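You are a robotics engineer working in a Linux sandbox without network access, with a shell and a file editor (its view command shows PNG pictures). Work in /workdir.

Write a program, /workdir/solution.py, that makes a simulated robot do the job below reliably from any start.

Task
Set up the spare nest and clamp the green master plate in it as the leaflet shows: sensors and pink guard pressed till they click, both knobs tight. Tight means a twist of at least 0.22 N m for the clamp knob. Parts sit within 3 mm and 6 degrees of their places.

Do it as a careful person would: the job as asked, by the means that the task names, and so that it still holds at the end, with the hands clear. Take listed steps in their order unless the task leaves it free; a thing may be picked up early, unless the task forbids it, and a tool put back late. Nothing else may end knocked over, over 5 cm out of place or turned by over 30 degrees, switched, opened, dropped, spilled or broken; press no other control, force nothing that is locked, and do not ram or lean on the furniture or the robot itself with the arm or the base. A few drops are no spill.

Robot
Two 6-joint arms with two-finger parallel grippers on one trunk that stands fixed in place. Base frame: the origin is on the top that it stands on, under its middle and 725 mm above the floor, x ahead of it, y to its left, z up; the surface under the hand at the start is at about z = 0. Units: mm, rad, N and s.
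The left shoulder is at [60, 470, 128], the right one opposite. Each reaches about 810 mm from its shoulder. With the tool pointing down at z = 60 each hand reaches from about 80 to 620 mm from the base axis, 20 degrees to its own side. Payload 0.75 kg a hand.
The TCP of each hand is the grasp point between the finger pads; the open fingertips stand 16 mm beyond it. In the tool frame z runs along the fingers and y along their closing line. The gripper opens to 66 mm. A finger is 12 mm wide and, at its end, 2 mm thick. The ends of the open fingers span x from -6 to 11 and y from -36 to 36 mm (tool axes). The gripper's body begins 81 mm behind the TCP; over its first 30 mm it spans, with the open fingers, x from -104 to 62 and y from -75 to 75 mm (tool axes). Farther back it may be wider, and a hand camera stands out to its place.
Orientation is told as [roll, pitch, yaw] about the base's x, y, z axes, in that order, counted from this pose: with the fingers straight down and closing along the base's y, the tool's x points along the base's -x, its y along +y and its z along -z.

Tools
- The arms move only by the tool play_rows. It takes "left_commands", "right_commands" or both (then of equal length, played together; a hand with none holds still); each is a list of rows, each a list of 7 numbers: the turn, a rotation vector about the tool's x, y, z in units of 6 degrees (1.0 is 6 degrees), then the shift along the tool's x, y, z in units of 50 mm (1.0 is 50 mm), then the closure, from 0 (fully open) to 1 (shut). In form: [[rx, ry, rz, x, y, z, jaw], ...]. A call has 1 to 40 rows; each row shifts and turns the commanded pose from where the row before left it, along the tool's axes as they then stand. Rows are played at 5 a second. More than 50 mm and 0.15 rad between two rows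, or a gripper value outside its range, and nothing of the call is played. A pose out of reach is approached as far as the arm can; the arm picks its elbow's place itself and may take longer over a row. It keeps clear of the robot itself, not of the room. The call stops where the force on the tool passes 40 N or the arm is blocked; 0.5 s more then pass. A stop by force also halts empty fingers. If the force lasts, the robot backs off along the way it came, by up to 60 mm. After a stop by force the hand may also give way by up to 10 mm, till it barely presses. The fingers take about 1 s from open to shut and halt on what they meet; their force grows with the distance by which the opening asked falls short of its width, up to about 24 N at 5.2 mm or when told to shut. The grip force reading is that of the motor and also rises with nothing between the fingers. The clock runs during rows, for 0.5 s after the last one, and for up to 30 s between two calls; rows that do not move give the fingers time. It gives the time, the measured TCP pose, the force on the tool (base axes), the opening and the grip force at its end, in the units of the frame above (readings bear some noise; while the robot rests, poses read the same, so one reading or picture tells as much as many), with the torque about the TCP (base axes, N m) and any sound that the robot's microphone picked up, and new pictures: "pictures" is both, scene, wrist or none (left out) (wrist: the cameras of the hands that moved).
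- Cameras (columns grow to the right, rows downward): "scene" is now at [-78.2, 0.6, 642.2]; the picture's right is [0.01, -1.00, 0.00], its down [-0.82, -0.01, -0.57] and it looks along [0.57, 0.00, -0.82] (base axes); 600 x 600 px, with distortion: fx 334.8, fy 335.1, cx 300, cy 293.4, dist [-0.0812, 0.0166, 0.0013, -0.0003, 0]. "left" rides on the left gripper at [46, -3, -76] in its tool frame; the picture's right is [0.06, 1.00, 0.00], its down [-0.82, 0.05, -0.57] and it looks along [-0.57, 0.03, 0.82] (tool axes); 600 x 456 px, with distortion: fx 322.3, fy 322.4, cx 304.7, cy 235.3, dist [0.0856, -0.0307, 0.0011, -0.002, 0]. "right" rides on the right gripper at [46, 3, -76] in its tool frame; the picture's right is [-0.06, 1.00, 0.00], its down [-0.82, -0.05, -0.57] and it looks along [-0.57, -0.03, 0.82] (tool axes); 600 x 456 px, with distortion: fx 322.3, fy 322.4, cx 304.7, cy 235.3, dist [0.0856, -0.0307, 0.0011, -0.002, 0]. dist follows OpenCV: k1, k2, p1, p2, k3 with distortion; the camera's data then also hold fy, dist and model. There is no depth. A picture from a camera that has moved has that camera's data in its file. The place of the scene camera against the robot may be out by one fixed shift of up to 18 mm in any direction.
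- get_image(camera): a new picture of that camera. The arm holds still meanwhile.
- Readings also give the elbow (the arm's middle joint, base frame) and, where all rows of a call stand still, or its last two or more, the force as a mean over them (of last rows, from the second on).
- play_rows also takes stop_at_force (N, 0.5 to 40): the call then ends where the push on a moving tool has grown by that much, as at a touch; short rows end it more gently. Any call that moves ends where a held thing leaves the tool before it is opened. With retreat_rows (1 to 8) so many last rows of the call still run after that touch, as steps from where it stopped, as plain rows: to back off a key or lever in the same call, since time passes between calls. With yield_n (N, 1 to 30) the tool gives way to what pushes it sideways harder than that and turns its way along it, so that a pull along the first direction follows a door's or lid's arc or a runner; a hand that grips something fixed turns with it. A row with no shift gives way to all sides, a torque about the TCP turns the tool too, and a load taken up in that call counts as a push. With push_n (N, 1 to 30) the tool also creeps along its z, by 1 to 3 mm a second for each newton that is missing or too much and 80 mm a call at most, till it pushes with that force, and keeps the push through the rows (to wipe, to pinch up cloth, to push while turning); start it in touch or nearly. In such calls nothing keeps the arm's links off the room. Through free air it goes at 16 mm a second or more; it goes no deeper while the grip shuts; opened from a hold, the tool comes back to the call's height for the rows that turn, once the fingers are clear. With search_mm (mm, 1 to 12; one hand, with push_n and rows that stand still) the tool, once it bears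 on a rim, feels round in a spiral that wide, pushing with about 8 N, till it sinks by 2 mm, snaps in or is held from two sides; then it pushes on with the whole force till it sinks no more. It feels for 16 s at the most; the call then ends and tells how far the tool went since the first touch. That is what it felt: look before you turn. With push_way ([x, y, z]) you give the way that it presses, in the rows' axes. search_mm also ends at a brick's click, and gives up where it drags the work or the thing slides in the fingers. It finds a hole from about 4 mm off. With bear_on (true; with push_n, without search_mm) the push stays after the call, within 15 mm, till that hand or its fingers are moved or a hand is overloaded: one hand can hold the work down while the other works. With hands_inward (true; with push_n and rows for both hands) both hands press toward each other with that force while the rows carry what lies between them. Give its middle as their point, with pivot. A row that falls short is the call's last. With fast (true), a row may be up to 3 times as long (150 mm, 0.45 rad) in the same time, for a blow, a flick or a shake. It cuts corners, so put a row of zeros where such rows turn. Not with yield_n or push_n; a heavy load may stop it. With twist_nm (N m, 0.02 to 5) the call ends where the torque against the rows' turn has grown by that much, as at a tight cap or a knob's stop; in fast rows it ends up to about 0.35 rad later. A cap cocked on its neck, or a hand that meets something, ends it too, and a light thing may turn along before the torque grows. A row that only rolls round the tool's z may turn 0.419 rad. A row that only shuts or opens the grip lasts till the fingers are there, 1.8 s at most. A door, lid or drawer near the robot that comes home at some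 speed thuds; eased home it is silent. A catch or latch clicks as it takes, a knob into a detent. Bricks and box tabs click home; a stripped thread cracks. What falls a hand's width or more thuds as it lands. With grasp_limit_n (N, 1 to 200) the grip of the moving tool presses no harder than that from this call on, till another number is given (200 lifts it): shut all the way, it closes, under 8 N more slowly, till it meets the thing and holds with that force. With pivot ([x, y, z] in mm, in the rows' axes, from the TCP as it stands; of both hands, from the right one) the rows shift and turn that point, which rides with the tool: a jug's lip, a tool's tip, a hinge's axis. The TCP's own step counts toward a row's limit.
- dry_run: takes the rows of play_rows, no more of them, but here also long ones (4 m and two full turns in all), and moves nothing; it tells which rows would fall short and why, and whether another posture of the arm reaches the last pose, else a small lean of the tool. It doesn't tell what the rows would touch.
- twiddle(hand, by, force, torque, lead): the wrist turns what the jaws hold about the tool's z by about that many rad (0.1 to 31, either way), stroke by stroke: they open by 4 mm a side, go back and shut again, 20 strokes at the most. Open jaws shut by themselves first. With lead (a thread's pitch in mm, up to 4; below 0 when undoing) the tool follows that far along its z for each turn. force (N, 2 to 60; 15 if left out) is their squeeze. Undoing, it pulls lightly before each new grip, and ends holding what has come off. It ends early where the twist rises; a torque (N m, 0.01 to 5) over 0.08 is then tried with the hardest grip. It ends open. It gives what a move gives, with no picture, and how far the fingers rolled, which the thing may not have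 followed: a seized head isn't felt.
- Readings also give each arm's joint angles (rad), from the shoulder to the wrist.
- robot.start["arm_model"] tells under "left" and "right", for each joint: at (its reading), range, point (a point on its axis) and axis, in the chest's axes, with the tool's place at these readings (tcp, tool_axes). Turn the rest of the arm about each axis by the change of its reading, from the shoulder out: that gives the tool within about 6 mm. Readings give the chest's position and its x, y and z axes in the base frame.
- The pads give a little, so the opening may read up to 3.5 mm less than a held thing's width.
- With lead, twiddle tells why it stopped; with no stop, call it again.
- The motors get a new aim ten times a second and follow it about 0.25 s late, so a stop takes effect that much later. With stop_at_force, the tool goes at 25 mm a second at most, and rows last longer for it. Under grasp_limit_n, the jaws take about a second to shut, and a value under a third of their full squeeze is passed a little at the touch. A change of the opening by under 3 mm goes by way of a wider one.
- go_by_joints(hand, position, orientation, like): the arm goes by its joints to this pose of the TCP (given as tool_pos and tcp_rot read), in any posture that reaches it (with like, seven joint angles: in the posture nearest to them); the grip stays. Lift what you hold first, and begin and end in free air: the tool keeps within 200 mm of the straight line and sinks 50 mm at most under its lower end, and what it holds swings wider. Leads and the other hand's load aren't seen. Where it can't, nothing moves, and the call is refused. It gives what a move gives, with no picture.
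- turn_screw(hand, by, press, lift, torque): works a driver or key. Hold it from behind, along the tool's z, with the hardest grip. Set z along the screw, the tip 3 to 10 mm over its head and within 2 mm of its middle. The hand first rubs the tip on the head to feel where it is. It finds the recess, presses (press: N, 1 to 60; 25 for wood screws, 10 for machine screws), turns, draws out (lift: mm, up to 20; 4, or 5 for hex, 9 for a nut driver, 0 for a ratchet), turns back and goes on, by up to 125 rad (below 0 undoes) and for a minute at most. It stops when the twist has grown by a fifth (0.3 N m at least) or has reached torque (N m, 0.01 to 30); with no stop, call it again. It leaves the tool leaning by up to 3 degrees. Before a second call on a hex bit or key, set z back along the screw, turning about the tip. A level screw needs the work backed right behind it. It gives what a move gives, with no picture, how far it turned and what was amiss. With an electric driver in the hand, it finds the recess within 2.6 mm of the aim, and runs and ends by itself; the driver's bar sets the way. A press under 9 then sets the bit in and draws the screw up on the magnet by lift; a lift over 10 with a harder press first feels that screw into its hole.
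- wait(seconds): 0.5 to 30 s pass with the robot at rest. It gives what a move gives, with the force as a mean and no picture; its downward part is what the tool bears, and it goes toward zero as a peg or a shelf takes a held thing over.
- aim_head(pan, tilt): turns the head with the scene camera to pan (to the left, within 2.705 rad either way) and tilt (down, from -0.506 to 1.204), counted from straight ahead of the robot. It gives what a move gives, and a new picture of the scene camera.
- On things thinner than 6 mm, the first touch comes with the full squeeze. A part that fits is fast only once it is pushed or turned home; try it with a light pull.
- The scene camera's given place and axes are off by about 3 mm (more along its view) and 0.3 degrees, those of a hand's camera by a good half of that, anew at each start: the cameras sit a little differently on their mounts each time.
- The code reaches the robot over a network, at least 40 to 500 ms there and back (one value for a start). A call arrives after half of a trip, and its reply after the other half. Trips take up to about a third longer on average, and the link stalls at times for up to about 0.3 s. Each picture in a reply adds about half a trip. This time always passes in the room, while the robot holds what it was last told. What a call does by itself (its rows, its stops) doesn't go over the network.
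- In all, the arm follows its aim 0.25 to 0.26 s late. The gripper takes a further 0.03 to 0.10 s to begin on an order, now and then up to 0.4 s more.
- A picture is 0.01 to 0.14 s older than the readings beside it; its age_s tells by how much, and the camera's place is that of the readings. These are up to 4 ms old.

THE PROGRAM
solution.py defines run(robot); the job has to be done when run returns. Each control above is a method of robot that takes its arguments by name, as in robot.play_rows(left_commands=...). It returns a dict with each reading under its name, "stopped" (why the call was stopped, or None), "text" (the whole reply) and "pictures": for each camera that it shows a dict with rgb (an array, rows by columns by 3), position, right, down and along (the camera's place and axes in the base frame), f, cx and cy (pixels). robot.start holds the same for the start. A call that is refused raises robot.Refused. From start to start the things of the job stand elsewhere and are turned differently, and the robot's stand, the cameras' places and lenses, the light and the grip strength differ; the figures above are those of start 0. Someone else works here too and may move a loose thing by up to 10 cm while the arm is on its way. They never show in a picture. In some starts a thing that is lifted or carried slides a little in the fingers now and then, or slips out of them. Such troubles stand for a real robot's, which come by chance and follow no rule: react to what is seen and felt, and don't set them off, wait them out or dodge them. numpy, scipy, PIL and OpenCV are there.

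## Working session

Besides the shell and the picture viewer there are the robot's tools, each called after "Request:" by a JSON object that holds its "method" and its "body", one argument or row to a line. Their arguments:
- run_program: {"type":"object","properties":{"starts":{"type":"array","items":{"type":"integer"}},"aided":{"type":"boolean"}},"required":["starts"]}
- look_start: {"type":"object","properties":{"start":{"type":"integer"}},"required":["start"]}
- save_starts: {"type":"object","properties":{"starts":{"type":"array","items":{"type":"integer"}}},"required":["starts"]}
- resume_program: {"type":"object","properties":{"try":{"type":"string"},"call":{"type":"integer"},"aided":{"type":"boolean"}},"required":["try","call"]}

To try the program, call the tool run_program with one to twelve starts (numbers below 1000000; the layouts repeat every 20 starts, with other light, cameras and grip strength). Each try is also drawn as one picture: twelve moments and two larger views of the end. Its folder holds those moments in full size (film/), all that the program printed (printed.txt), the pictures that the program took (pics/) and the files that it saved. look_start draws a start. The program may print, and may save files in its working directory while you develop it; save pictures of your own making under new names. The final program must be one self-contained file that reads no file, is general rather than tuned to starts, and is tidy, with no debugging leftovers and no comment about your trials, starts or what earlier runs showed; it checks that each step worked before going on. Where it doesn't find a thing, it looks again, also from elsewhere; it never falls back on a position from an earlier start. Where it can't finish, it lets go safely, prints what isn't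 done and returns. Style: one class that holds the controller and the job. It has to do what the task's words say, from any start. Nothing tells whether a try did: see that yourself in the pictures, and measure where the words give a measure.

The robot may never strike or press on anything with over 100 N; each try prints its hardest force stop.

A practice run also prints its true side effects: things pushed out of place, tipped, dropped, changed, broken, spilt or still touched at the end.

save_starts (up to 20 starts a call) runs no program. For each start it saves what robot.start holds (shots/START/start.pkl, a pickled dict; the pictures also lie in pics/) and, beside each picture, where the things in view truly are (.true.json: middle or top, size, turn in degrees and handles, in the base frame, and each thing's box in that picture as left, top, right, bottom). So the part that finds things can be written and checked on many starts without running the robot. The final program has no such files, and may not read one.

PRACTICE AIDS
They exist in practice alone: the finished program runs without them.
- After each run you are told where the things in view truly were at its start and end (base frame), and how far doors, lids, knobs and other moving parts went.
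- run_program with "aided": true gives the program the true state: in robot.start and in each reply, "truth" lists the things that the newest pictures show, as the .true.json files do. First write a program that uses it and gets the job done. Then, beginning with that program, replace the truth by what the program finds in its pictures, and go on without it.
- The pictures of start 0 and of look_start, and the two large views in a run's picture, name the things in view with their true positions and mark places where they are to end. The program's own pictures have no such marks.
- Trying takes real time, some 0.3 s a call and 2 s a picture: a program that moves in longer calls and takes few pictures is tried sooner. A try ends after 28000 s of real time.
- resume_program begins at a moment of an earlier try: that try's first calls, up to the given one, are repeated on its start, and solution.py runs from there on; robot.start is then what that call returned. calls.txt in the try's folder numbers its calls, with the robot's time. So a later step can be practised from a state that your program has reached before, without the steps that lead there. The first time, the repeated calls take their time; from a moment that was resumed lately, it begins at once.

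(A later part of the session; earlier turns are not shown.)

```bash
cd /workdir; cat src/n_handle.py
```

```text
    # ------------------------------------------------------------------------ planning

    def strain(self, hand, tools):
        """How awkward each tool pose is for the arm; infinite where it cannot work."""
        shoulder = self.arms[hand].shoulder + self.arms[hand].errors[9:12]
        q, above = joints_for(shoulder, tools), joints_for(shoulder - APPROACH * UP, tools)
        reached = ((np.minimum(q, above) > JOINT_LOW) & (np.maximum(q, above) < JOINT_HIGH)).all(-1)
        at_back = reached & (tools[:, 0, 3] > self.sill - 250)
        reached[at_back] = sill_gap(self.sill, shift(z=APPROACH) @ tools[at_back]) > 12
        lean = np.arccos(np.clip(-tools[:, 2, 2], -1, 1))
        cost = (2.5 * lean ** 2 + 8 * tools[:, 2, 1] ** 2 + 4 * np.maximum(1.0 - q[:, 2], 0) ** 2
                + 0.03 * q[:, 5] ** 2 + 0.3 * q[:, 3] ** 2)
        for mishap in (tool for which, tool in self.mishaps if which == hand):
            apart = np.linalg.norm(tools[:, :3, 3] - mishap[:3, 3], axis=1) / 120
            turned_by = np.linalg.norm(tools[:, :3, :3] - mishap[:3, :3], axis=(1, 2)) / 0.6
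            cost += 0.7 * np.exp(-apart ** 2 - turned_by ** 2)
        return np.where(reached, cost, np.inf)

    @staticmethod
    def crowding(relief, tools, widths):
        """A cost for things near the gripper at each pose; infinite where it would hit one."""
        room = headroom(relief.near, tools, BODY_POINTS)
        cost = np.clip(1 - room / 25, 0, 1)
        cost[room < 5] = np.where(headroom(relief.close, tools[room < 5], BODY_POINTS) > 4, TIGHT_COST, np.inf)
        for width in set(widths):
            chosen = np.flatnonzero((widths == width) & np.isfinite(cost))
            open_fingers = finger_points(min(width + FINGER_PLAY, FULL_OPENING))
            touching = headroom(relief.close, tools[chosen], np.r_[open_fingers, finger_points(width + 4)]) < -0.6
            cost[chosen] += (np.where(touching, np.inf, 0) + 0.6 * (headroom(relief.near, tools[chosen], open_fingers) < -0.6)
                             + 0.4 * (headroom(relief.wide, tools[chosen], BODY_POINTS) < 12))
        return cost

    def grasp_costs(self, kind, poses, skews, relief):
        """The cost of each grasp at each pose, by (pose, symmetry, grasp, hand).

        At a skew, the wide open fingers swivel a narrow part into line as they shut.
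        """
        poses = np.array([swivelled(kind, pose, skew) for pose, skew in zip(poses, skews)])
        tools = (poses[:, None] @ kind.symmetries)[:, :, None] @ np.array([grasp.tool for grasp in kind.grasps])
        chosen = np.nonzero((tools[..., 2, 2] < -np.cos(1.1)) & (np.abs(tools[..., 2, 1]) < 0.3))
        costs = np.full((*tools.shape[:3], len(HANDS)), np.inf)
        strains = np.stack([self.strain(hand, tools[chosen]) for hand in HANDS], -1)
        reached = np.isfinite(strains).any(1)
        chosen = tuple(index[reached] for index in chosen)
        widths, own_costs = np.array([(grasp.width, grasp.cost) for grasp in kind.grasps])[chosen[2]].T
        skews = np.abs(skews)[chosen[0]]
        own_costs = own_costs / 2 + np.where(skews > 0, np.where(widths < 25, SKEW_COST + 2 * skews, np.inf), 0)
        widths[skews > 0] = FULL_OPENING - FINGER_PLAY
        costs[chosen] = strains[reached] + (self.crowding(relief, tools[chosen], widths) + own_costs)[:, None]
        return costs

    def free_spots(self, relief):
        """Roomy spots on the bench: between the arms, and in front of each."""
        room = RELIEF_CELL * cv2.distanceTransform((relief.close <= 0).astype(np.uint8), cv2.DIST_L2, 3)
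        spots = []
        for low, high in (((110, -90), (240, 90)), ((200, -480), (440, -140)), ((110, -330), (260, -90)), ((110, 90), (260, 300))):
            grid = np.stack(np.meshgrid(*(np.arange(a, b + 1, 10.0) for a, b in zip(low, high))), -1).reshape(-1, 2)
            free = np.minimum(sample(room, (grid - RELIEF_CORNER) / RELIEF_CELL),
                              distance(PLATE_SPACE, carry(inverse(self.nest.pose), np.c_[grid, np.ones(len(grid))])))
            best = np.argmax(np.minimum(free, 110) - 0.1 * np.linalg.norm(grid - grid.mean(0), axis=1))
            spots.append((grid[best], free[best]))
        return spots

    def plan(self, part, seats=(), but=()):
        """The first leg of the easiest way to get the part to the first seat, or with no seats out of the way.

        The way may lead through rests on the bench and through the other seats, to change hands or grips.
        """
        kind, relief = KINDS[part.kind], relief_of(self.things(part, *but))
        places = [(part.pose, np.inf)] + [(seat.pose, REGRASP_COST * (seat is not seats[0])) for seat in seats]
        for spot, free in self.free_spots(relief) if part.kind != "plate" else ():
            for rest, cost in kind.rests:
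                radius = np.linalg.norm(carry(rest, kind.shape.hull)[:, :2], axis=1).max()
                yaws = [0] if kind.is_round and abs(rest[2, 2]) > 0.9 else np.arange(12) * np.pi / (12 if kind.spins == 2 else 6)
                if free > radius + 12 and (seats or np.linalg.norm(spot - part.pose[:2, 3]) > 90):
                    places += [(shift(*spot) @ turn(z=yaw) @ rest, REGRASP_COST + cost) for yaw in yaws]
        poses, fees = (np.array(column) for column in zip(*places))
        index = np.arange(len(poses))
        is_seat, is_end = (index > 0) & (index <= len(seats)), index == 1 if seats else index > 0
        skews = span(0.6 * (not kind.is_round and part.kind != "plate"), 0.3)
        costs = self.grasp_costs(kind, poses, np.zeros(len(poses)), relief)
        firsts = self.grasp_costs(kind, [part.pose] * len(skews), skews, relief)
        taking = np.r_[[firsts.min((0, 1))], costs[1:].min(1)].reshape(len(poses), -1)
        leaning = np.repeat([grasp.tool[2, 2] ** 2 < np.cos(kind.seat_lean) ** 2 for grasp in kind.grasps], len(HANDS))
        setting = np.where(is_seat[:, None], np.where(leaning, np.inf, 2 * taking), taking)
        to_go = np.where(is_end, 0.0, np.inf)
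        for _ in range(4):
            onward = setting + (fees + to_go)[:, None]
            to_go = np.where(is_end, 0.0, (taking + onward.min(0)).min(1))
        choice = np.argmin(taking[0] + onward.min(0))
        place, (grasp, hand) = np.argmin(onward[:, choice]), divmod(choice, len(HANDS))
        skew, symmetry = divmod(np.argmin(firsts[:, :, grasp, hand]), len(kind.symmetries))
        return SimpleNamespace(cost=to_go[0], first_cost=taking[0, choice] if np.isfinite(to_go[0]) else np.inf,
                               part=part, hand=HANDS[hand], grasp=kind.grasps[grasp], skew=skews[skew],
                               start=part.pose @ kind.symmetries[symmetry],
                               goal=poses[place] @ kind.symmetries[np.argmin(costs[place, :, grasp, hand])],
                               seats=seats, seat=seats[place - 1] if is_seat[place] else None, is_last=is_end[place])

    # ------------------------------------------------------------------------ measuring

    def around(self, point, *but):
        """The things that could hide something at this point."""
        held = [SimpleNamespace(shape=arm.held.shape, pose=self.tool(hand) @ arm.grip) for hand, arm in self.arms.items() if arm.held]
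        near = [thing for thing in self.things(*but) if distance(thing.shape, carry(inverse(thing.pose), point)) < 120]
        return held + near

    def measure(self, view, part, reach):
        """Refits a standing part that lies within reach of where it is thought to be."""
        kind = KINDS[part.kind]
        middle = carry(part.pose, kind.middle)
        upright_and_round = kind.is_round and abs(part.pose[2, 2]) > 0.99
        shifts, turns = span(reach, max(reach / 12, 0.7)), 0 if upright_and_round else span(0.02 * reach, 0.05)
        fit = best_fit([view], part.shape, part.pose, part.spread, middle, self.around(middle, part), (shifts, shifts, 0, 0, 0, turns))
        self.note('measure', view, part, fit)
        return fit

    def measure_held(self, hand, view):
        """Refits the held part, which can slide and pitch between the pads; tells whether it was recognised."""
        arm = self.arms[hand]
        in_tool = seen_from(view, inverse(self.tool(hand)) @ view.pose)
        spread = np.array([1.0, 0.2, 1.0, 0.004, 0.03, 0.004])
        searches = [(span(6, 1), 0, span(8, 1), 0, span(0.3, 0.03), 0), (span(12, 1.5), 0, span(15, 1.5), 0, span(0.9, 0.05), 0)]
        if arm.held.kind == "plate":
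            spread = np.array([1.0, 0.5, 1.0, 0.03, 0.03, 0.05])
            searches = [(0, 0, span(3, 1), span(limit, limit / 6), span(limit, limit / 6), span(limit, limit / 8)) for limit in (0.13, 0.4)]
        for ranges, least in zip(searches, (0.42, 0.5)):
            fit = best_fit([in_tool], arm.held.shape, arm.grip, spread, PADS, (), ranges)
            if np.abs(fit.step / spread).max() > 2:
                fit = fit_shape([in_tool], arm.held.shape, fit.pose, spread, PADS)
            self.note('held', in_tool, arm.held, fit)
            if fit.share > least and fit.count > 15:
                arm.grip = fit.pose
                return True
        return False

    def seen_seat(self, view, seat):
        """How this view's measure of the nest or, for the guard, of the plate moves the seat."""
        bearer = next(part for part in self.parts if part.kind == "plate") if seat.kind == "guard" else self.nest
        point, shifts = seat.pose[:3, 3], span(4, 1)
        fit = best_fit([view], bearer.shape, bearer.pose, [1.5] * 3 + [0.004] * 3, point, self.around(point, bearer),
                       (shifts, shifts, shifts, 0, 0, 0), count=2)
        self.note('nest', view, bearer, fit)
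        trusted = fit.share > 0.55 and fit.count > 30 and np.linalg.norm(fit.step[:3]) < 1.5 + fit.count / 25
        return fit.pose @ inverse(bearer.pose) if trusted else np.eye(4)

    # ------------------------------------------------------------------------ handling

    def find_again(self, plan):
        """Looks at the part from just above the planned grasp, and gives it as it lies now."""
        kind, view = KINDS[plan.part.kind], self.look(plan.hand)
        fit = self.measure(view, plan.part, 15)
        if fit.share > (0.58 if np.linalg.norm(fit.step[:3]) < 3 else 0.72) * kind.clarity and fit.count > 28:
            plan.part.pose, plan.part.range, plan.part.quality = fit.pose, 0.0, max(plan.part.quality, fit.share)
        elif kind.name == "plate":
            self.forget(plan.part)
        else:
            plan.part.range = np.inf
        self.observe(plan.hand, view)
        plan.part.range = 200.0
        for part in self.loose_parts(kind.name):
            poses = part.pose @ kind.symmetries
            gaps = [np.linalg.norm(carry(pose, kind.shape.hull) - carry(plan.start, kind.shape.hull), axis=1).max() for pose in poses]
            if min(gaps) < (45 if kind.name == "plate" else 20):
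                part.pose = poses[np.argmin(gaps)]
                return part
        raise RuntimeError(f"the {kind.name} no longer lies as it did")

    def take(self, plan):
        hand, arm = plan.hand, self.arms[plan.hand]
        self.park(OTHER[hand])
        self.last_seen, arm.jaw = plan.start[:3, 3], 0.0
        kind, opening = KINDS[plan.part.kind], FULL_OPENING if plan.skew else min(plan.grasp.width + FINGER_PLAY, FULL_OPENING)
        self.travel(hand, shift(z=APPROACH) @ swivelled(kind, plan.start, plan.skew) @ plan.grasp.tool)
        part = self.find_again(plan)
        goal = swivelled(kind, part.pose, plan.skew) @ plan.grasp.tool
        if headroom(relief_of(self.things(part)).core, goal[None], finger_points(opening))[0] < -3:
            raise RuntimeError(f"something is in the way of the {part.kind}")
        arm.jaw = 1 - opening / FULL_OPENING
        self.approach(hand, goal, PADS, 8, 1.5)
        if self.sink(hand, goal, PADS)["stopped"]:
            raise RuntimeError(f"the fingers met something beside the {part.kind}")
        self.settle(hand, goal, PADS, 1.5, 1.6)
        self.note('pre', hand, self.miss(hand, goal, PADS))
        self.set_opening(hand, 0, rest=2)
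        part.range = np.inf
        if not -5 < arm.opening - plan.grasp.width < 2.5 + 25 * abs(plan.skew):
            raise RuntimeError(f"the fingers closed to {arm.opening:.0f} mm on the {part.kind}")
        slid = difference(inverse(self.tool(hand) @ shift(*PADS)) @ goal @ shift(*PADS), np.eye(4)) * [1, 0, 1, 0, 1, 0]
        arm.held, arm.grip = part, nudged(shift(*PADS), slid) @ inverse(plan.grasp.tool @ shift(*PADS))

    def lift(self, hand, height=APPROACH, pace=20):
        self.glide(hand, shift(z=height) @ self.tool(hand), pace)

    def foot(self, hand):
        """The middle of the held part's lower end, in tool axes."""
        arm = self.arms[hand]
        ends = carry(arm.grip, [[0, 0, 0], 2 * KINDS[arm.held.kind].middle])
        return ends[np.argmin(carry(self.tool(hand), ends)[:, 2])]

    def release(self, hand, pose):
        """Lets go of the part, which is to stay at this pose."""
        arm = self.arms[hand]
        arm.held.pose, arm.held.spread, arm.held.range, arm.held = pose, RESTING, np.inf, None
        self.last_seen = pose[:3, 3]
        self.set_opening(hand, arm.opening + FINGER_PLAY, [at_ease(arm.q)], rest=4)
        self.lift(hand)

    def set_down(self, hand, goal):
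        arm = self.arms[hand]
        self.travel(hand, shift(z=45) @ goal @ inverse(arm.grip))
        self.measure_held(hand, self.look(hand))
        tool = goal @ inverse(arm.grip)
        tool[2, 3] -= min(carry(tool, finger_points(arm.opening + FINGER_PLAY))[:, 2].min(), 0)
        self.glide(hand, shift(z=9) @ tool)
        self.sink(hand, shift(z=-3) @ tool, carry(arm.grip, KINDS[arm.held.kind].middle))
        self.release(hand, goal)

    def get_rid_of(self, hand):
        """Sets the held part on the bench, as near to one of its rests as this grip can turn it."""
        arm = self.arms[hand]
        kind, relief = KINDS[arm.held.kind], relief_of(self.things())
        if kind.name == "plate":
            return self.set_down(hand, arm.held.pose)
        hull, options = carry(arm.grip, kind.shape.hull), []
        for spot, free in self.free_spots(relief):
            tools = np.array([reaching(arm.shoulder, [*spot, 0], bank, roll) @ turn(y=pitch)
                              for bank in (0, 0.3) for roll in span(2.7, 0.45) for pitch in span(1.0, 0.1)])
            tools[:, 2, 3] -= headroom(0 * relief.exact, tools, np.r_[hull, finger_points(arm.opening + FINGER_PLAY)])
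            ups = (tools @ arm.grip)[:, 2, :3]
            tipping = np.min([np.arccos(np.clip(np.cos(np.arccos(ups[:, 2]) - np.arccos(rest[2, 2])) if kind.is_round else np.abs(ups @ rest[2, :3]), -1, 1))
                              + 0.05 * cost for rest, cost in kind.rests], 0)
            costs = self.strain(hand, tools) + 8 * tipping + 0.1 * max(80 - free, 0) + 20 * (headroom(relief.near, tools, BODY_POINTS) < 5)
            options.append((costs.min(), tools[costs.argmin()] @ arm.grip))
        self.set_down(hand, min(options, key=lambda option: option[0])[1])

    # ------------------------------------------------------------------------ seating

    def insert(self, hand, seat, goal):
        """Feels the held part into its seat; goal is the seat's pose as this grip needs it.

        A part that bears on the rim drifts aside as the arm presses, so each try aims against the last drift.
        """
        arm, mouth, doubts = self.arms[hand], KINDS[seat.kind].mouth, 0
        drift, seat.is_tried = unit(goal[:2, 3] - arm.shoulder[:2]), True
        self.travel(hand, shift(z=mouth + 36) @ goal @ inverse(arm.grip))
        for attempt in range(8):
            view = self.look(hand)
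            doubts += not self.measure_held(hand, view)
            tool, foot = self.seen_seat(view, seat) @ goal @ inverse(arm.grip), self.foot(hand)
            if doubts > 2 or not self.reaches(hand, tool, -0.1):
                break
            aside = shift(*1.5 * (attempt > 1) * spokes(5)[2 * attempt % 5, :2] - 0.7 * drift)
            self.approach(hand, aside @ shift(z=mouth) @ tool, foot, 5, 0.6 if seat.kind == "knob" else 0.8)
            self.note('at', 'above', hand, tool, foot)
            if seat.kind == "knob":
                self.sink(hand, aside @ shift(z=mouth - 5) @ tool, foot)
                if self.start_thread(hand):
                    return
            else:
                self.sink(hand, aside @ shift(z=mouth - 6) @ tool, foot, stir=min(2 + 0.5 * attempt, 3.2))
                self.note('at', 'stirred', hand, tool, foot)
                offset = -self.miss(hand, aside @ tool, foot)
                if offset[2] > mouth - 2.5:
                    drift = np.clip(offset[:2], -3.5, 3.5)
                elif (self.press_home if seat.kind in CLICKING else self.slide_home)(hand, tool, foot):
                    return
                else:
                    doubts += 1.5 * (seat.kind in CLICKING)
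            self.lift(hand, mouth + 32 + self.miss(hand, tool, foot)[2])
        arm.held.quality = DOUBTFUL
        raise RuntimeError(f"the {seat.kind} did not go into its seat")

    def press_home(self, hand, tool, foot):
        """Presses a part that has entered its seat, harder each time; tells whether it has clicked."""
        arm = self.arms[hand]
        self.sink(hand, shift(z=-3) @ tool, foot, stir=1.0, turns=1)
        for force in (12, 20, 28):
            if not self.has_clicked and np.hypot(*self.miss(hand, tool, foot)[:2]) < 8:
                self.play(hand, [], rest=8, push_n=force, push_way=(-self.tool(hand)[2, :3]).tolist())
                arm.aim = at_ease(arm.q)
                self.note('at', 'pressed %d' % self.has_clicked, hand, tool, foot)
        return self.has_clicked

    def slide_home(self, hand, tool, foot):
        """Lowers a part that has entered its seat as far as it goes; tells whether it can be let go there."""
        stalls = 0
        while stalls < 2:
            height = -self.miss(hand, tool, foot)[2]
            if height > 30 and not stalls:
                self.sink(hand, shift(z=height - 16) @ tool, foot, stir=1.0, turns=1)
            else:
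                self.sink(hand, shift(z=max(height - 14, -3)) @ tool, foot, stir=1.0 + stalls, turns=1 + stalls)
            self.note('at', 'pushed', hand, tool, foot)
            lower = -self.miss(hand, tool, foot)[2]
            stalls += lower > height - 5
            if lower < (2.0, 4.5, 7.0)[stalls]:
                return True
        return False

    def roll(self, hand, angle, opening=0.0, pace=0.41, **options):
        """Sets the fingers and rolls the wrist to this angle; gives the reason of a stop, or an empty text."""
        arm = self.arms[hand]
        jaw, count = float(1 - opening / FULL_OPENING), int(abs(angle - arm.aim[5]) / pace) + 1
        rows = [[0, 0, float((angle - arm.aim[5]) / count / np.radians(6)), 0, 0, 0, jaw]] * count
        reply = self.robot.play_rows(**{hand + "_commands": [[0.0] * 6 + [jaw]] * (jaw != arm.jaw) + rows}, **options)
        self.take_readings(reply)
        arm.jaw, arm.aim = jaw, at_ease(arm.q) if reply["stopped"] else np.r_[arm.aim[:5], angle]
        return reply["stopped"] or ""

    def start_thread(self, hand):
        """Turns the knob that bears on its stud; tells whether it then resists the turn or a light pull."""
        arm = self.arms[hand]
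        if self.roll(hand, ROLL_LIMIT, twist_nm=KNOB_TWIST):
            return True
        before = self.tool(hand)
        self.follow(hand, np.linspace(arm.q, self.joints(hand, shift(z=11) @ before), 4)[1:], in_touch=True)
        self.play(hand, [], rest=2)
        self.note('at', 'pulled', hand, before, (0, 0, 0))
        return self.tool(hand)[2, 3] - before[2, 3] < 6

    def tighten(self, hand, seat):
        """Screws the started knob down, stroke by stroke, till the twist stops a fast stroke and then a slow one."""
        arm = self.arms[hand]
        knob, arm.held, is_down = arm.held, None, False
        knob.pose = seat.pose
        self.play(hand, [at_ease(arm.q)])
        for _ in range(16):
            self.roll(hand, 0.0 if is_down else -ROLL_LIMIT, opening=48)
            centred = shift(*seat.pose[:3, 3] + KNOB_GRIP * UP) @ turn(z=heading(self.tool(hand) @ TOOL_DOWN)) @ TOOL_DOWN
            if np.linalg.norm(self.miss(hand, centred, (0, 0, 0))[:3] * [1, 1, 0.5]) > 3:
                self.glide(hand, centred)
            start = arm.q[5]
            angle, pace = (0.6, 0.025) if is_down else (ROLL_LIMIT, 0.41)
            is_tight = "torque" in self.roll(hand, angle, pace=pace, twist_nm=KNOB_TWIST)
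            self.note('stroke', hand, seat, start, is_tight)
            if arm.opening < 20:
                break
            if is_down and is_tight:
                arm.held = knob
                return
            is_down = is_tight
        raise RuntimeError("the knob did not get tight")

    def measure_seated(self, hand, part, seat, rise=4):
        """Refits a part that is thought to be in this seat, or up to so much higher."""
        view = self.look(hand)
        kind, expected = KINDS[part.kind], self.seen_seat(view, seat) @ part.pose
        middle, tilts = carry(expected, kind.middle), 0.004 if kind.name == "plate" else 0.03
        fit = best_fit([view], part.shape, expected, [1, 1, rise / 2, tilts, tilts, 0.02], middle, self.around(middle, part),
                       (span(2, 1), span(2, 1), np.arange(-4, rise + 1), 0, 0, 0))
        scene = scene_of(view, self.arms[hand].tint, self.bench, [])
        account_for(scene, self.things(part))
        fit.share *= min(agreement(scene, kind, fit.pose)[1] + 0.45, 1)
        self.note('sits', view, part, fit)
        fit.is_home = (fit.share > 0.55 * kind.clarity and fit.count > 15 and np.linalg.norm(fit.step[:2]) < 2.8
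                       and -3.5 < fit.step[2] < 2.5 and np.linalg.norm(fit.step[3:5]) < 0.06)
        return fit

    def move(self, plan):
        """Carries out one leg of a plan, and checks a part that has reached its own seat."""
        hand, seat, self.has_clicked = plan.hand, plan.seat, False
        self.note('plan', plan)
        self.take(plan)
        part = self.arms[hand].held
        is_on_stud = seat and seat.kind == "knob" and np.linalg.norm(part.pose[:3, 3] - seat.pose[:3, 3]) < 10
        if not (is_on_stud and self.start_thread(hand)):
            self.lift(hand)
            self.measure_held(hand, self.look(hand))
            if not seat:
                return self.set_down(hand, plan.goal)
            self.insert(hand, seat, plan.goal)
        if seat.kind == "knob":
            self.tighten(hand, seat)
        self.release(hand, plan.goal)
        for attempt in range(3):
            if attempt:
                self.look_over(plan.goal[:3, 3], 170, [hand], whim=1.0)
            if self.measure_seated(hand, part, seat).is_home or seat.kind in CLICKING:
                seat.part = part if plan.is_last else None
                return
        part.spread, part.quality = LEANING, DOUBTFUL
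        raise RuntimeError(f"the {seat.kind} does not sit in its seat")
```

```bash
cd /workdir; cat src/o_search.py; cat dev/aid.py dev/rec.py dev/util.py
```

```text
    # ------------------------------------------------------------------------ searching

    def supports(self):
        return [thing for thing in self.things() if thing.kind in ("nest", "rack", "plate") or self.seat_of(thing)]

    def seat_of(self, part):
        return next((seat for step in self.steps for seat in step if seat.part is part), None)

    def loose_parts(self, *kinds):
        return [part for part in self.things() if part.kind in (kinds or KINDS) and not self.seat_of(part)]

    def open_seats(self):
        return [seat for step in self.steps for seat in step if not seat.part]

    def lacking(self, least=SURE):
        """The kinds of which fewer parts are known, as surely as this, than seats are open."""
        wanted = [seat.kind for seat in self.open_seats()]
        return {kind for kind in wanted if sum(part.quality > least for part in self.loose_parts(kind)) < wanted.count(kind)}

    def forget(self, part):
        self.parts = [other for other in self.parts if other is not part]

    def overview(self):
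        """A picture of the scene camera with both arms out of the way, and the bench's tint in it."""
        for hand in HANDS:
            self.park(hand)
        view = view_of(self.robot.get_image(camera="scene")["pictures"]["scene"], self.scene_pose)
        return view, np.median(bench_tint(view, self.nest), 0)

    def find_furniture(self):
        """Finds the bench, the rack and the plate on its rails, and adds what stands fixed."""
        view, tint = self.overview()
        blue = ~widened(~colour_masks(view, tint)["bench"], 3)
        _, labels, sizes, _ = cv2.connectedComponentsWithStats(blue.astype(np.uint8))
        ground = at_height(view, np.argwhere(blue & (sizes[labels, 4] > 400))[:, ::-1], 0)[:, :2]
        bench = np.array([np.maximum(ground.min(0), [10, -700]), np.minimum(ground.max(0), [800, 700])])
        bases = [(arm.shoulder + arm.errors[9:12]) * [1, 1, 0] for arm in self.arms.values()]
        middle = np.mean([arm.errors[9:11] for arm in self.arms.values()], 0)
        fixed = [thing_of("pole", POLE, shift(*middle)), thing_of("wall", WALL, shift(bench[1, 0] + 8))]
        self.sill = bench[1, 0] + 8 - SILL_DEPTH
        fixed += [thing_of("base", ARM_BASE, shift(*base)) for base in bases]
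        scene = scene_of(view, tint, bench, [])
        account_for(scene, self.furniture + fixed)
        rack, plate = find_large(scene, RACK, 24, [0.5, 0.002, 0.002]), find_large(scene, SHAPES["plate"], 48, [18, 0.002, 0.002])
        self.note('large', view, rack, plate)
        if min(rack.share, plate.share) < 0.35:
            raise RuntimeError("the scene camera did not find the rack and the plate")
        self.furniture += fixed + [thing_of("rack", RACK, rack.pose), thing_of("rails", RAILS, plate.pose @ shift(z=-plate.pose[2, 3]))]
        self.parts, self.bench, self.last_seen = [thing_of("plate", SHAPES["plate"], plate.pose, RAISED)], bench, rack.pose[:3, 3] - [120, 0, 0]

    def find_plate(self):
        view, tint = self.overview()
        scene = scene_of(view, tint, self.bench, [])
        account_for(scene, [thing for thing in self.furniture if thing.kind == "leaflet"])
        fit = find_large(scene, SHAPES["plate"], 48, [18, 0.1, 0.1])
        self.note('large', view, fit)
        if fit.share < 0.35:
            raise RuntimeError("the scene camera did not find the plate")
        self.parts.append(thing_of("plate", SHAPES["plate"], fit.pose, RAISED))

    def look_over(self, point, reach, hands=HANDS, whim=0.0):
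        """Brings the hand that is best placed for it to where its camera has the point in clear view; gives that hand."""
        relief, options = relief_of(self.things()), []
        for hand in hands:
            arm = self.arms[hand]
            target = carry(arm.mount, [0, -0.2 * reach, reach])
            tools = np.array([reaching(arm.shoulder, point, lean, roll) @ shift(*-target)
                              for lean in np.arange(-0.4, 0.65, 0.1) for roll in span(2.7, 0.3)])
            costs = 0.3 * self.strain(hand, shift(z=-APPROACH) @ tools) + 100 * (unit((tools @ arm.mount)[:, :3, 3] - point)[:, 2] - 0.9) ** 2
            costs += 0.1 * np.abs(joints_for(arm.shoulder, tools)[:, 5] - arm.q[5]) + 0.2 * (hand != self.hand)
            costs += whim * np.tile(self.dice.random(19), 11) + 0.001 * np.linalg.norm(point - arm.shoulder)
            costs[headroom(np.maximum(relief.wide, np.float32(CLUTTER_HEIGHT - 20)), tools, np.r_[finger_points(FULL_OPENING), BODY_POINTS]) < 20] = np.inf
            options.append((costs.min(), hand, tools[costs.argmin()]))
        cost, hand, tool = min(options, key=lambda option: option[0])
        if np.isinf(cost):
            return self.look_over(point, reach + 50, hands, whim) if reach < 300 else None
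        self.park(OTHER[hand])
        self.arms[hand].jaw = 0.0
        self.travel(hand, tool)
        return hand

    def examine(self, point, reach, whim=0.0):
        hand = self.look_over(point, reach, whim=whim)
        if hand:
            self.observe(hand, self.look(hand), on_nest=distance(NEST, carry(inverse(self.nest.pose), point)) < 40)

    def look_into(self, seat):
        """Looks whether a part that the hand has lost is in its seat."""
        kind = KINDS[seat.kind]
        hand, part = self.look_over(carry(seat.pose, kind.middle), 170, whim=1.0), thing_of(kind.name, kind.shape, seat.pose, RAISED)
        fit = hand and self.measure_seated(hand, part, seat, rise=10)
        if fit and fit.share > 0.75 * kind.clarity and fit.count > 28:
            part.pose = fit.pose
            self.parts.append(part)
            if fit.is_home and kind.name != "knob" and (self.has_clicked or kind.name not in CLICKING):
                seat.part = part

    def surplus(self):
        """The kinds of which more parts are known than seats are open."""
        wanted = [seat.kind for seat in self.open_seats()]
        return {part.kind for part in self.loose_parts() if len(self.loose_parts(part.kind)) > wanted.count(part.kind)}

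    def unexplained_spots(self):
        """Where the scene camera shows something that no known thing accounts for, and that could be a lacking part."""
        view, tint = self.overview()
        scene = scene_of(view, tint, self.bench, [])
        allowed = scene.over_bench
        for _ in range(20):
            account_for(scene, self.things())
            seed, width = widest_patch(scene, self.lacking(0), allowed)
            if not width:
                break
            allowed = allowed & (np.linalg.norm(scene.grid - seed, axis=-1) * scene.scale > 45)
            yield at_height(view, [seed], 15)[0] * [1, 1, 0]

    def doubtful_spots(self):
        """Where a part is not known for sure, or could be a lacking part of the same colour."""
        examined = []
        for _ in range(14):
            colours = {KINDS[kind].colour for kind in self.lacking(0)}
            middles = [carry(part.pose, KINDS[part.kind].middle) for part in self.loose_parts()
                       if part.quality <= SURE or part.kind in self.surplus() and KINDS[part.kind].colour in colours]
            middles = [middle for middle in middles if all(np.linalg.norm(middle - point) > 25 for point in examined)]
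            examined += middles[:1]
            yield from middles[:1]

    def all_spots(self):
        """A grid over the bench, outward from where a part was last seen."""
        corner = self.last_seen[:2] + self.dice.uniform(-85, 85, 2)
        grid = np.stack(np.meshgrid(corner[0] + span(680, 170), corner[1] + span(1190, 170)), -1).reshape(-1, 2)
        grid = grid[((grid > self.bench[0] - 20) & (grid < self.bench[1] + 20)).all(1)].clip(self.bench[0] + 80, self.bench[1] - 80)
        yield from sorted(np.c_[grid, np.zeros(len(grid))], key=lambda point: np.linalg.norm(point - self.last_seen))

    def search(self, laps):
        """Looks over the bench, at the likely spots first and from new sides in each lap, till no part is lacking."""
        for lap in range(laps):
            for seat in self.open_seats():
                if seat.is_tried and seat.kind in self.lacking(0) and not self.in_the_way(seat):
                    self.look_into(seat)
            spots = chain([self.last_seen * [1, 1, 0]], self.unexplained_spots(), carry(self.nest.pose, corners(0, 0, 0, 60, 80)),
                          self.all_spots() if lap % 2 else ())
            while self.lacking(0) and self.has_time and (point := next(spots, None)) is not None:
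                self.examine(point, 280 if lap % 4 < 2 else 230, whim=min(lap, 1))
            for point in self.doubtful_spots():
                self.examine(point, 190, whim=min(lap, 1))
            if not self.lacking(0) or not self.has_time:
                return
            for part in self.loose_parts():
                part.range = np.inf

    def observe(self, hand, view, on_nest=False):
        """Brings the list of loose parts up to date with a view; on_nest also seeks grey parts on the nest."""
        scene = scene_of(view, self.arms[hand].tint, self.bench, self.supports())
        if on_nest:
            scene.odd = odd_patches(view, scene.colours, self.nest) & ~union(silhouettes(view, self.supports()[1:]).values(), view.free)
        doubtful = []
        for part in self.loose_parts():
            kind = KINDS[part.kind]
            middle = carry(part.pose, kind.middle)
            reach = np.linalg.norm(middle - view.pose[:3, 3])
            if part.kind == "plate" or reach > 380 or sample(view.free, project(view, middle[None]))[0] < 1:
                continue
            account_for(scene, self.things(part))
            in_view, coloured, _ = agreement(scene, kind, part.pose)
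            if in_view > 0.5 and coloured < 0.15:
                self.forget(part)
            elif in_view > 0.8 and reach / in_view < 1.15 * part.range:
                scene.news[kind.colour] |= scene.colours[kind.colour]
                again = fit_part(scene, kind, part.pose, part.spread)
                if again.quality > 0.9 or again.quality > part.quality:
                    vars(part).update(vars(again))
                if again.quality <= 0.9:
                    doubtful.append((part, again.quality))
        for part, _ in doubtful:
            self.forget(part)
        account_for(scene, self.things())
        self.parts += new_parts(scene, {seat.kind: 1.0 if seat.kind in self.lacking() else 0.5
                                        for seat in self.open_seats() if seat.kind != "plate"})
        for part, quality in doubtful:
            part.quality = (part.quality + quality) / 2
            if part.quality > 0.6 and agreement(scene, KINDS[part.kind], part.pose)[0] > 0.6:
                self.parts.append(part)
        for part in sorted(self.loose_parts(), key=lambda part: part.quality):
            if part.quality <= SURE and part.kind in self.surplus() - self.lacking():
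                self.forget(part)
        self.note('observed', view)

    # ------------------------------------------------------------------------ the job

    def in_the_way(self, seat):
        """The loose parts that lie on the seat or, for the plate, where it would cover them."""
        shape, pose = (PLATE_SPACE, self.nest.pose) if seat.kind == "plate" else (KINDS[seat.kind].shape, seat.pose)
        return [part for part in self.loose_parts()
                if part.kind != "plate" and distance(shape, carry(inverse(pose) @ part.pose, KINDS[part.kind].points)).min() < 3]

    def next_move(self, seats):
        """The plan for the hardest of these seats, or for a part that has to make way first."""
        plans = []
        for seat in seats:
            parts, alike = self.in_the_way(seat), [other for other in seats if other.kind == seat.kind]
            if parts and (parts[0].kind != seat.kind or seat.kind == "knob"):
                return self.with_room(self.plan(parts[0], [seat] * (parts[0].kind == seat.kind)))
            spare = [other for other in alike if other is not seat and seat.kind in ("pin", "post") and not self.in_the_way(other)]
            parts = parts or sorted(self.loose_parts(seat.kind), key=lambda part: -part.quality)[:len(alike)]
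            plans.append(min((self.plan(part, [seat, *spare]) for part in parts), key=lambda plan: plan.cost))
        return self.with_room(max(plans, key=lambda plan: plan.cost if plan.first_cost < TIGHT_COST else -plan.cost))

    def with_room(self, plan):
        """The plan itself or, where loose parts hem its part in, a plan that takes one of those away."""
        if plan.first_cost < TIGHT_COST:
            return plan
        others = sorted((part for part in self.loose_parts() if part is not plan.part and part.kind != "plate"),
                        key=lambda part: np.linalg.norm(part.pose[:3, 3] - plan.part.pose[:3, 3]))
        for count, other in enumerate(others[:6], 1):
            if self.plan(plan.part, plan.seats, others[:count]).first_cost < TIGHT_COST:
                return min(plan, self.plan(other), key=lambda option: option.first_cost)
        return plan

    def advance(self):
        """Does the next thing that the job needs; tells whether there is more that can be done."""
        if not self.nest:
            for hand in HANDS:
                self.park(hand)
            self.find_nest()
        for hand in HANDS:
            if self.arms[hand].tint is None:
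                self.calibrate(hand)
        if self.bench is None:
            self.find_furniture()
        if "plate" in self.lacking(0):
            self.find_plate()
        seats = next(filter(None, ([seat for seat in step if not seat.part] for step in self.steps)))
        needed = {seat.kind for seat in seats}
        if self.lacking(0) - (self.not_found - needed):
            self.search(laps=4 if self.lacking(0) & needed and self.not_found else 2)
            if self.lacking(0) & needed & self.not_found:
                return False
            self.not_found = self.lacking(0)
            return True
        plan = self.next_move(seats)
        self.second_looks = (self.second_looks + 1) % 3 if plan.part.quality <= SURE and plan.part.kind != "plate" else 0
        if self.second_looks:
            plan.part.range = np.inf
            self.examine(carry(plan.part.pose, KINDS[plan.part.kind].middle), 190, whim=1.0)
            return True
        if np.isinf(plan.cost):
            self.examine(plan.start[:3, 3], 200, whim=1.0)
            raise RuntimeError(f"there is no way to move the {plan.part.kind}")
        self.move(plan)
        return bool(self.open_seats())

    def free_hand(self):
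        """After a setback: gets the hand that moved last empty and clear. What cannot be lifted is let go."""
        hand, arm = self.hand, self.arms[self.hand]
        if arm.held and (arm.opening < 3 or self.is_caught):
            self.last_seen = carry(self.tool(hand) @ arm.grip, KINDS[arm.held.kind].middle)
            self.forget(arm.held)
            arm.held = None
        if not arm.held and (arm.jaw == 1 or self.is_caught):
            self.set_opening(hand, arm.opening + FINGER_PLAY, rest=4)
        self.is_caught = True
        if self.tool(hand)[2, 3] < 150:
            self.lift(hand, 35, pace=5)
        self.is_caught = False
        if arm.held:
            self.get_rid_of(hand)

    def run(self):
        going_on, troubled = True, False
        while (going_on or troubled) and len(self.mishaps) < MOST_SETBACKS + 3:
            try:
                if troubled:
                    self.free_hand()
                    going_on, troubled = len(self.mishaps) < MOST_SETBACKS, False
                else:
                    going_on = self.has_time and self.advance()
            except (RuntimeError, self.robot.Refused) as setback:
                self.note('setback', setback)
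                print(f"Setback: {setback}")
                self.mishaps.append((self.hand, self.tool(self.hand)))
                troubled = True
        self.finish()

    def finish(self):
        for hand in HANDS:
            try:
                self.set_opening(hand, FULL_OPENING)
                self.arms[hand].held = None
                self.park(hand)
            except (RuntimeError, self.robot.Refused) as setback:
                print(f"The {hand} arm is not parked: {setback}")
        left = [seat.kind for seat in self.open_seats()] if self.steps else ["all steps"]
        print("Not done: " + ", ".join(left) if left else "The nest is set up and the plate is clamped.")


def run(robot):
    NestJob(robot).run()

import os, pickle, time
def dbg_draw(view, shape, pose, name, text=''):
    P = project(view, carry(pose, outline(view, shape, pose)[:, 0]))
    im = np.ascontiguousarray(view.rgb[..., ::-1]).astype('u1')
    if len(P) == 0: P = np.array([[300., 228.]])
    c = (P.min(0)+P.max(0))/2; r = max(np.ptp(P, axis=0).max()/2+22, 40); k = 170/r; o = c-r
    im = cv2.warpAffine(im, np.array([[k, 0, -o[0]*k], [0, k, -o[1]*k]]), (340, 340), flags=cv2.INTER_LINEAR)
    for u in P: cv2.circle(im, tuple(np.round((u-o)*k*8).astype(int)), 5, (0, 255, 0), -1, cv2.LINE_AA, 3)
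    im = np.ascontiguousarray(im[::-1, ::-1]); cv2.putText(im, name+' '+text, (4, 14), 0, .45, (0, 255, 255), 1, cv2.LINE_AA)
    cv2.imwrite(f'dbg_{name}.jpg', im)
class Exp(NestJob):
    known = ()
    def log(self, *a):
        print(self.robot.n, *a, file=open('notes.txt', 'a'))
    def look(self, hand):
        v = NestJob.look(self, hand); a = self.arms[hand]
        pickle.dump((self.robot.n, hand, v.pose, self.tool(hand), a.opening, self.nest.pose, [(p.kind, p.pose) for p in self.parts], a.held and (a.held.kind, a.grip)), open('looks.pkl', 'ab'))
        return v
    def advance(self):
        self.snap(); return NestJob.advance(self)
    def take_readings(self, reply):
        NestJob.take_readings(self, reply); self.has_time &= getattr(self.robot, 'n', 0) < 1250
    def snap(self):
        pickle.dump((self.robot.n, {k: v for k, v in vars(self).items() if k not in ('robot',)}), open('states.pkl', 'ab'))
    def listen(self, reply):
        NestJob.listen(self, reply)
        if reply.get('heard') and hasattr(self.robot, 'n'): self.log('HEARD', reply['heard'])
    def note(self, what, *a):
        if what in ('measure', 'held', 'nest', 'sits'):
            view, part, fit = a
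            self.log('   ', what, part.kind, 'share %.2f n %d' % (fit.share, fit.count), 'step', fit.step[:3], np.degrees(fit.step[3:]))
            dbg_draw(view, part.shape, fit.pose, '%04d_%s' % (self.robot.n, what), '%.2f' % fit.share)
        elif what == 'risk':
            if a[1][0] > 60:
                T = np.concatenate([self.swept(a[0], *leg) for leg in zip(a[1][1], a[1][1][1:])])
                g = [headroom(m, T, a[3]).min() for m in (a[2].near, a[2].exact)]+[sill_gap(self.sill, T).min()]
                if g[1] < 5 or g[2] < 5: self.log('    risk %.0f near %.0f exact %.0f sill %.0f' % (a[1][0], *g), T[0, :3, 3].round(), T[-1, :3, 3].round())
        elif what == 'pre': self.log('   ', what, a[1][:3], np.degrees(a[1][3:]))
        elif what == 'at':
            d = -self.miss(*a[1:]); self.log('    ', a[0], d[:3], np.degrees(d[3:]))
        elif what == 'fingers': self.log(what, a[0], a[1].share, a[1].step[:3])
        elif what == 'large': self.log(what, *[('%.2f' % f.share, f.pose[:3, 3]) for f in a[1:]])
        elif what == 'setback': self.log('SETBACK', a[0], self.tool(self.hand)[:3, 3])
        elif what == 'stroke':
            h, seat, start, stopped = a
            self.log('     stroke', self.tool(h)[:3, 3]-seat.pose[:3, 3], '%.2f' % (self.arms[h].q[5]-start), stopped, self.arms[h].opening, self.robot.last[h+'_torque'])
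        elif what == 'plan':
            p = a[0]
            self.log('PLAN', p.part.kind, p.hand, 'cost %.1f' % p.cost+' SKEW %.1f' % p.skew*bool(p.skew)+' TIGHT'*bool(p.first_cost > 8), 'lean %.0f %.0f' % tuple(np.degrees(np.arccos(-(x@p.grasp.tool)[2, 2])) for x in (p.start, p.goal)), 'w', p.grasp.width, p.start[:3, 3].round(), p.goal[:3, 3].round(), 'seat' if p.seat else 'rest', p.is_last, 't %.0f cpu %.0f' % (self.robot.last['time_s'], time.process_time()))
        elif what == 'observed':
            def tag(p): return '%s%s q%.2f t%.0f' % (p.kind, p.pose[:3, 3].round(), p.quality, np.degrees(np.arccos(np.clip(p.pose[2, 2], -1, 1))))
            new = [tag(p) for p in self.parts if not any(p is k for k in self.known)]; gone = [tag(k) for k in self.known if not any(p is k for p in self.parts)]
            self.log('    obs', a[0].pose[:3, 3].round(), 'seeds', len(new_parts.log), *(['NEW', *new] if new else []), *(['GONE', *gone] if gone else [])); self.known = list(self.parts); new_parts.log.clear()
def run(robot):
    j = Exp(robot)
    try: j.run()
    except Exception:
        import traceback; j.log(traceback.format_exc()); raise
    j.log('END', [s.kind for s in j.open_seats()]); j.snap()


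import pickle as _pickle, time as _time, traceback as _tb
np.set_printoptions(precision=2, suppress=True, linewidth=220)
class _Rec:
    def __init__(s, robot):
        s._r = robot; s.start = robot.start; s.Refused = robot.Refused; s.n = 0; s.last = robot.start
        s._f = open('calls.pkl', 'wb'); s._put('start', {}, robot.start)
    def _put(s, name, k, o):
        if isinstance(o, dict):
            o = dict(o); o['pictures'] = {c: {**p, 'rgb': cv2.imencode('.png', np.asarray(p['rgb']))[1] if name == 'start' else None} for c, p in (o.get('pictures') or {}).items()}
        _pickle.dump((name, k, o), s._f); s._f.flush()
    def __getattr__(s, name):
        def call(**k):
            s.n += 1
            try: o = getattr(s._r, name)(**k)
            except s.Refused as e:
                s._put(name, k, str(e)); raise
            s._put(name, k, o); s.last = {**s.last, **o}; return o
        return call
_run = run
def run(robot):
    _run(robot if 'replay' in vars(type(robot)) else _Rec(robot))
import sys,glob,pickle,json,os,time
open('/tmp/all_src.py','w').write(''.join(open(f).read() for f in sorted(glob.glob('/workdir/src/[a-z]_*.py')))); exec(compile(open('/tmp/all_src.py').read(),'/tmp/all_src.py','exec'))
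sys.path.insert(0,'/workdir/lib')
np.set_printoptions(precision=2,suppress=True,linewidth=220)
def start(i): return pickle.load(open(f'/workdir/shots/{i}/start.pkl','rb'))
def truth(i):
    T={}
    for cam in ['scene','left','right']:
        for t in json.load(open(f'/workdir/shots/{i}/pics/000_{cam}.true.json'))['things']: T[(t['name'],tuple(t['centre']))]=t
    return list(T.values())
def tile(ims,cols,f='/workdir/tmp/a.png'):
    h=max(i.shape[0] for i in ims);w=max(i.shape[1] for i in ims)
    ims=[cv2.copyMakeBorder(i,0,h-i.shape[0],0,w-i.shape[1],0) for i in ims]; ims+=[ims[0]*0]*((-len(ims))%cols)
    cv2.imwrite(f,np.vstack([np.hstack(ims[i:i+cols]) for i in range(0,len(ims),cols)]))
def draw(view,items,scale=1,crop=None,pad=25):
    im=np.ascontiguousarray(view.rgb[...,::-1]).astype('u1'); o=np.zeros(2)
    if crop is not None:
        c=project(view,crop[0]); r=crop[1]; o=np.round(c-r)
        im=cv2.warpAffine(im,np.array([[scale,0,-o[0]*scale],[0,scale,-o[1]*scale]],float),(int(2*r*scale),)*2,flags=cv2.INTER_CUBIC)
    elif scale!=1: im=cv2.warpAffine(im,np.array([[scale,0,0],[0,scale,0]],float),(int(im.shape[1]*scale),int(im.shape[0]*scale)),flags=cv2.INTER_LINEAR)
    for k,(shape,pose) in enumerate(items):
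        e=outline(view,shape,pose)
        for u in project(view,carry(pose,e[:,0])): cv2.circle(im,tuple(np.round((u-o)*scale*8).astype(int)),6,[(0,255,0),(0,255,255),(255,0,255)][k%3],-1,cv2.LINE_AA,3)
    return np.ascontiguousarray(im[::-1,::-1]) if view.rgb.shape[0]<600 else im
def label(im,t): return cv2.putText(im,str(t),(4,14),0,.45,(0,255,255),1,cv2.LINE_AA)
def calls(d):
    f=open(d+'/calls.pkl','rb'); L=[]
    while True:
        try: L.append(pickle.load(f))
        except Exception: break
    files={c:[x for x in sorted(glob.glob(f'{d}/pics/*_{c}.png'),key=lambda x:int(x.split('/')[-1].split('_')[0])) if '/000_' not in x] for c in ('left','right','scene')}
    for n,a,o in L[1:]:
        if isinstance(o,dict):
            for c,p in o['pictures'].items(): p['file']=files[c].pop(0) if files[c] else None
    return L
def pic(L,n):
    while not L[n][2]["pictures"]: n-=1
    (c,p),=L[n][2]['pictures'].items(); im=cv2.imread(p['file'])
    return label(np.ascontiguousarray(im if c=='scene' else im[::-1,::-1]),n)
class Done(BaseException): pass
class Replay:
    replay=1
    class Refused(Exception): pass
    def __init__(s,d,upto=10**9,strict=True):
        s.d=d; s.L=calls(d); s.n=0; s.start=s.L[0][2]; s.upto=upto; s.last=s.start; s.strict=strict
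        for p in s.start['pictures'].values(): p['rgb']=cv2.imdecode(p['rgb'],1)
    def __getattr__(s,name):
        def call(**k):
            s.n+=1
            if s.n>=len(s.L) or s.n>s.upto: raise Done()
            n,a,o=s.L[s.n]
            if n!=name: print('diverged at',s.n,n,name); raise Done()
            if isinstance(o,str): raise s.Refused(o)
            for c,p in o['pictures'].items(): p['rgb']=cv2.imread(p['file'])[...,::-1]
            s.last={**s.last,**o}
            return o
        return call
class Fake:
    """ideal arms, start pictures only: for catching errors before a run"""
    replay=1
    class Refused(Exception): pass
    def __init__(s,i):
        s.start=start(i); s.n=0; s.T={h:tool_reading(s.start,h) for h in HANDS}; s.o=dict(s.start); s.last=s.start; s.rows=0
        s.start['truth']=truth(i); s.Q={}
    def get_image(s,camera): s.n+=1; return {'pictures':{camera:s.start['pictures'][camera]},'truth':s.start['truth']}
    def twiddle(s,**k): return s.play_rows()
    def play_rows(s,**k):
        s.n+=1
        for h in HANDS:
            for r in k.get(h+'_commands',[]):
                s.rows+=1; s.T[h]=s.T[h]@shift(*np.array(r[3:6])*50)@turn(*np.array(r[:3])*np.radians(6)); s.o[h+'_grip_width']=66*(1-r[6])
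            sh=np.array([60,470 if h=='left' else -470,128.]); c=joints_for(sh,s.T[h]); b,f=dead_band(c); s.Q[h]=q=np.clip(s.Q.get(h,c),c-f,c-b); T=arm_frames(sh,q)[2]
            s.o[h+'_tool_pos']=T[:3,3].tolist(); s.o[h+'_tcp_rot']=Rotation.from_matrix((T@TOOL_DOWN)[:3,:3]).as_euler('xyz').tolist()
        return dict(s.o)
def states(d):
    f=open(f'/workdir/runs/{d}/states.pkl','rb')
    while True:
        try: yield pickle.load(f)
        except Exception: return
def job(d,n=0):
    for k,S in states(d):
        if k>=n: break
    j=NestJob.__new__(NestJob); vars(j).update(S); j.n=k
    for t in j.parts: t.shape=SHAPES[t.kind]
    for t in j.furniture: t.shape={'nest':NEST,'leaflet':LEAFLET,'pole':POLE,'wall':WALL,'base':ARM_BASE,'rack':RACK,'rails':RAILS}[t.kind]
    return j
def jobs(d):
    for k,S in states(d):
        j=NestJob.__new__(NestJob); vars(j).update(S); j.n=k
        yield j
```

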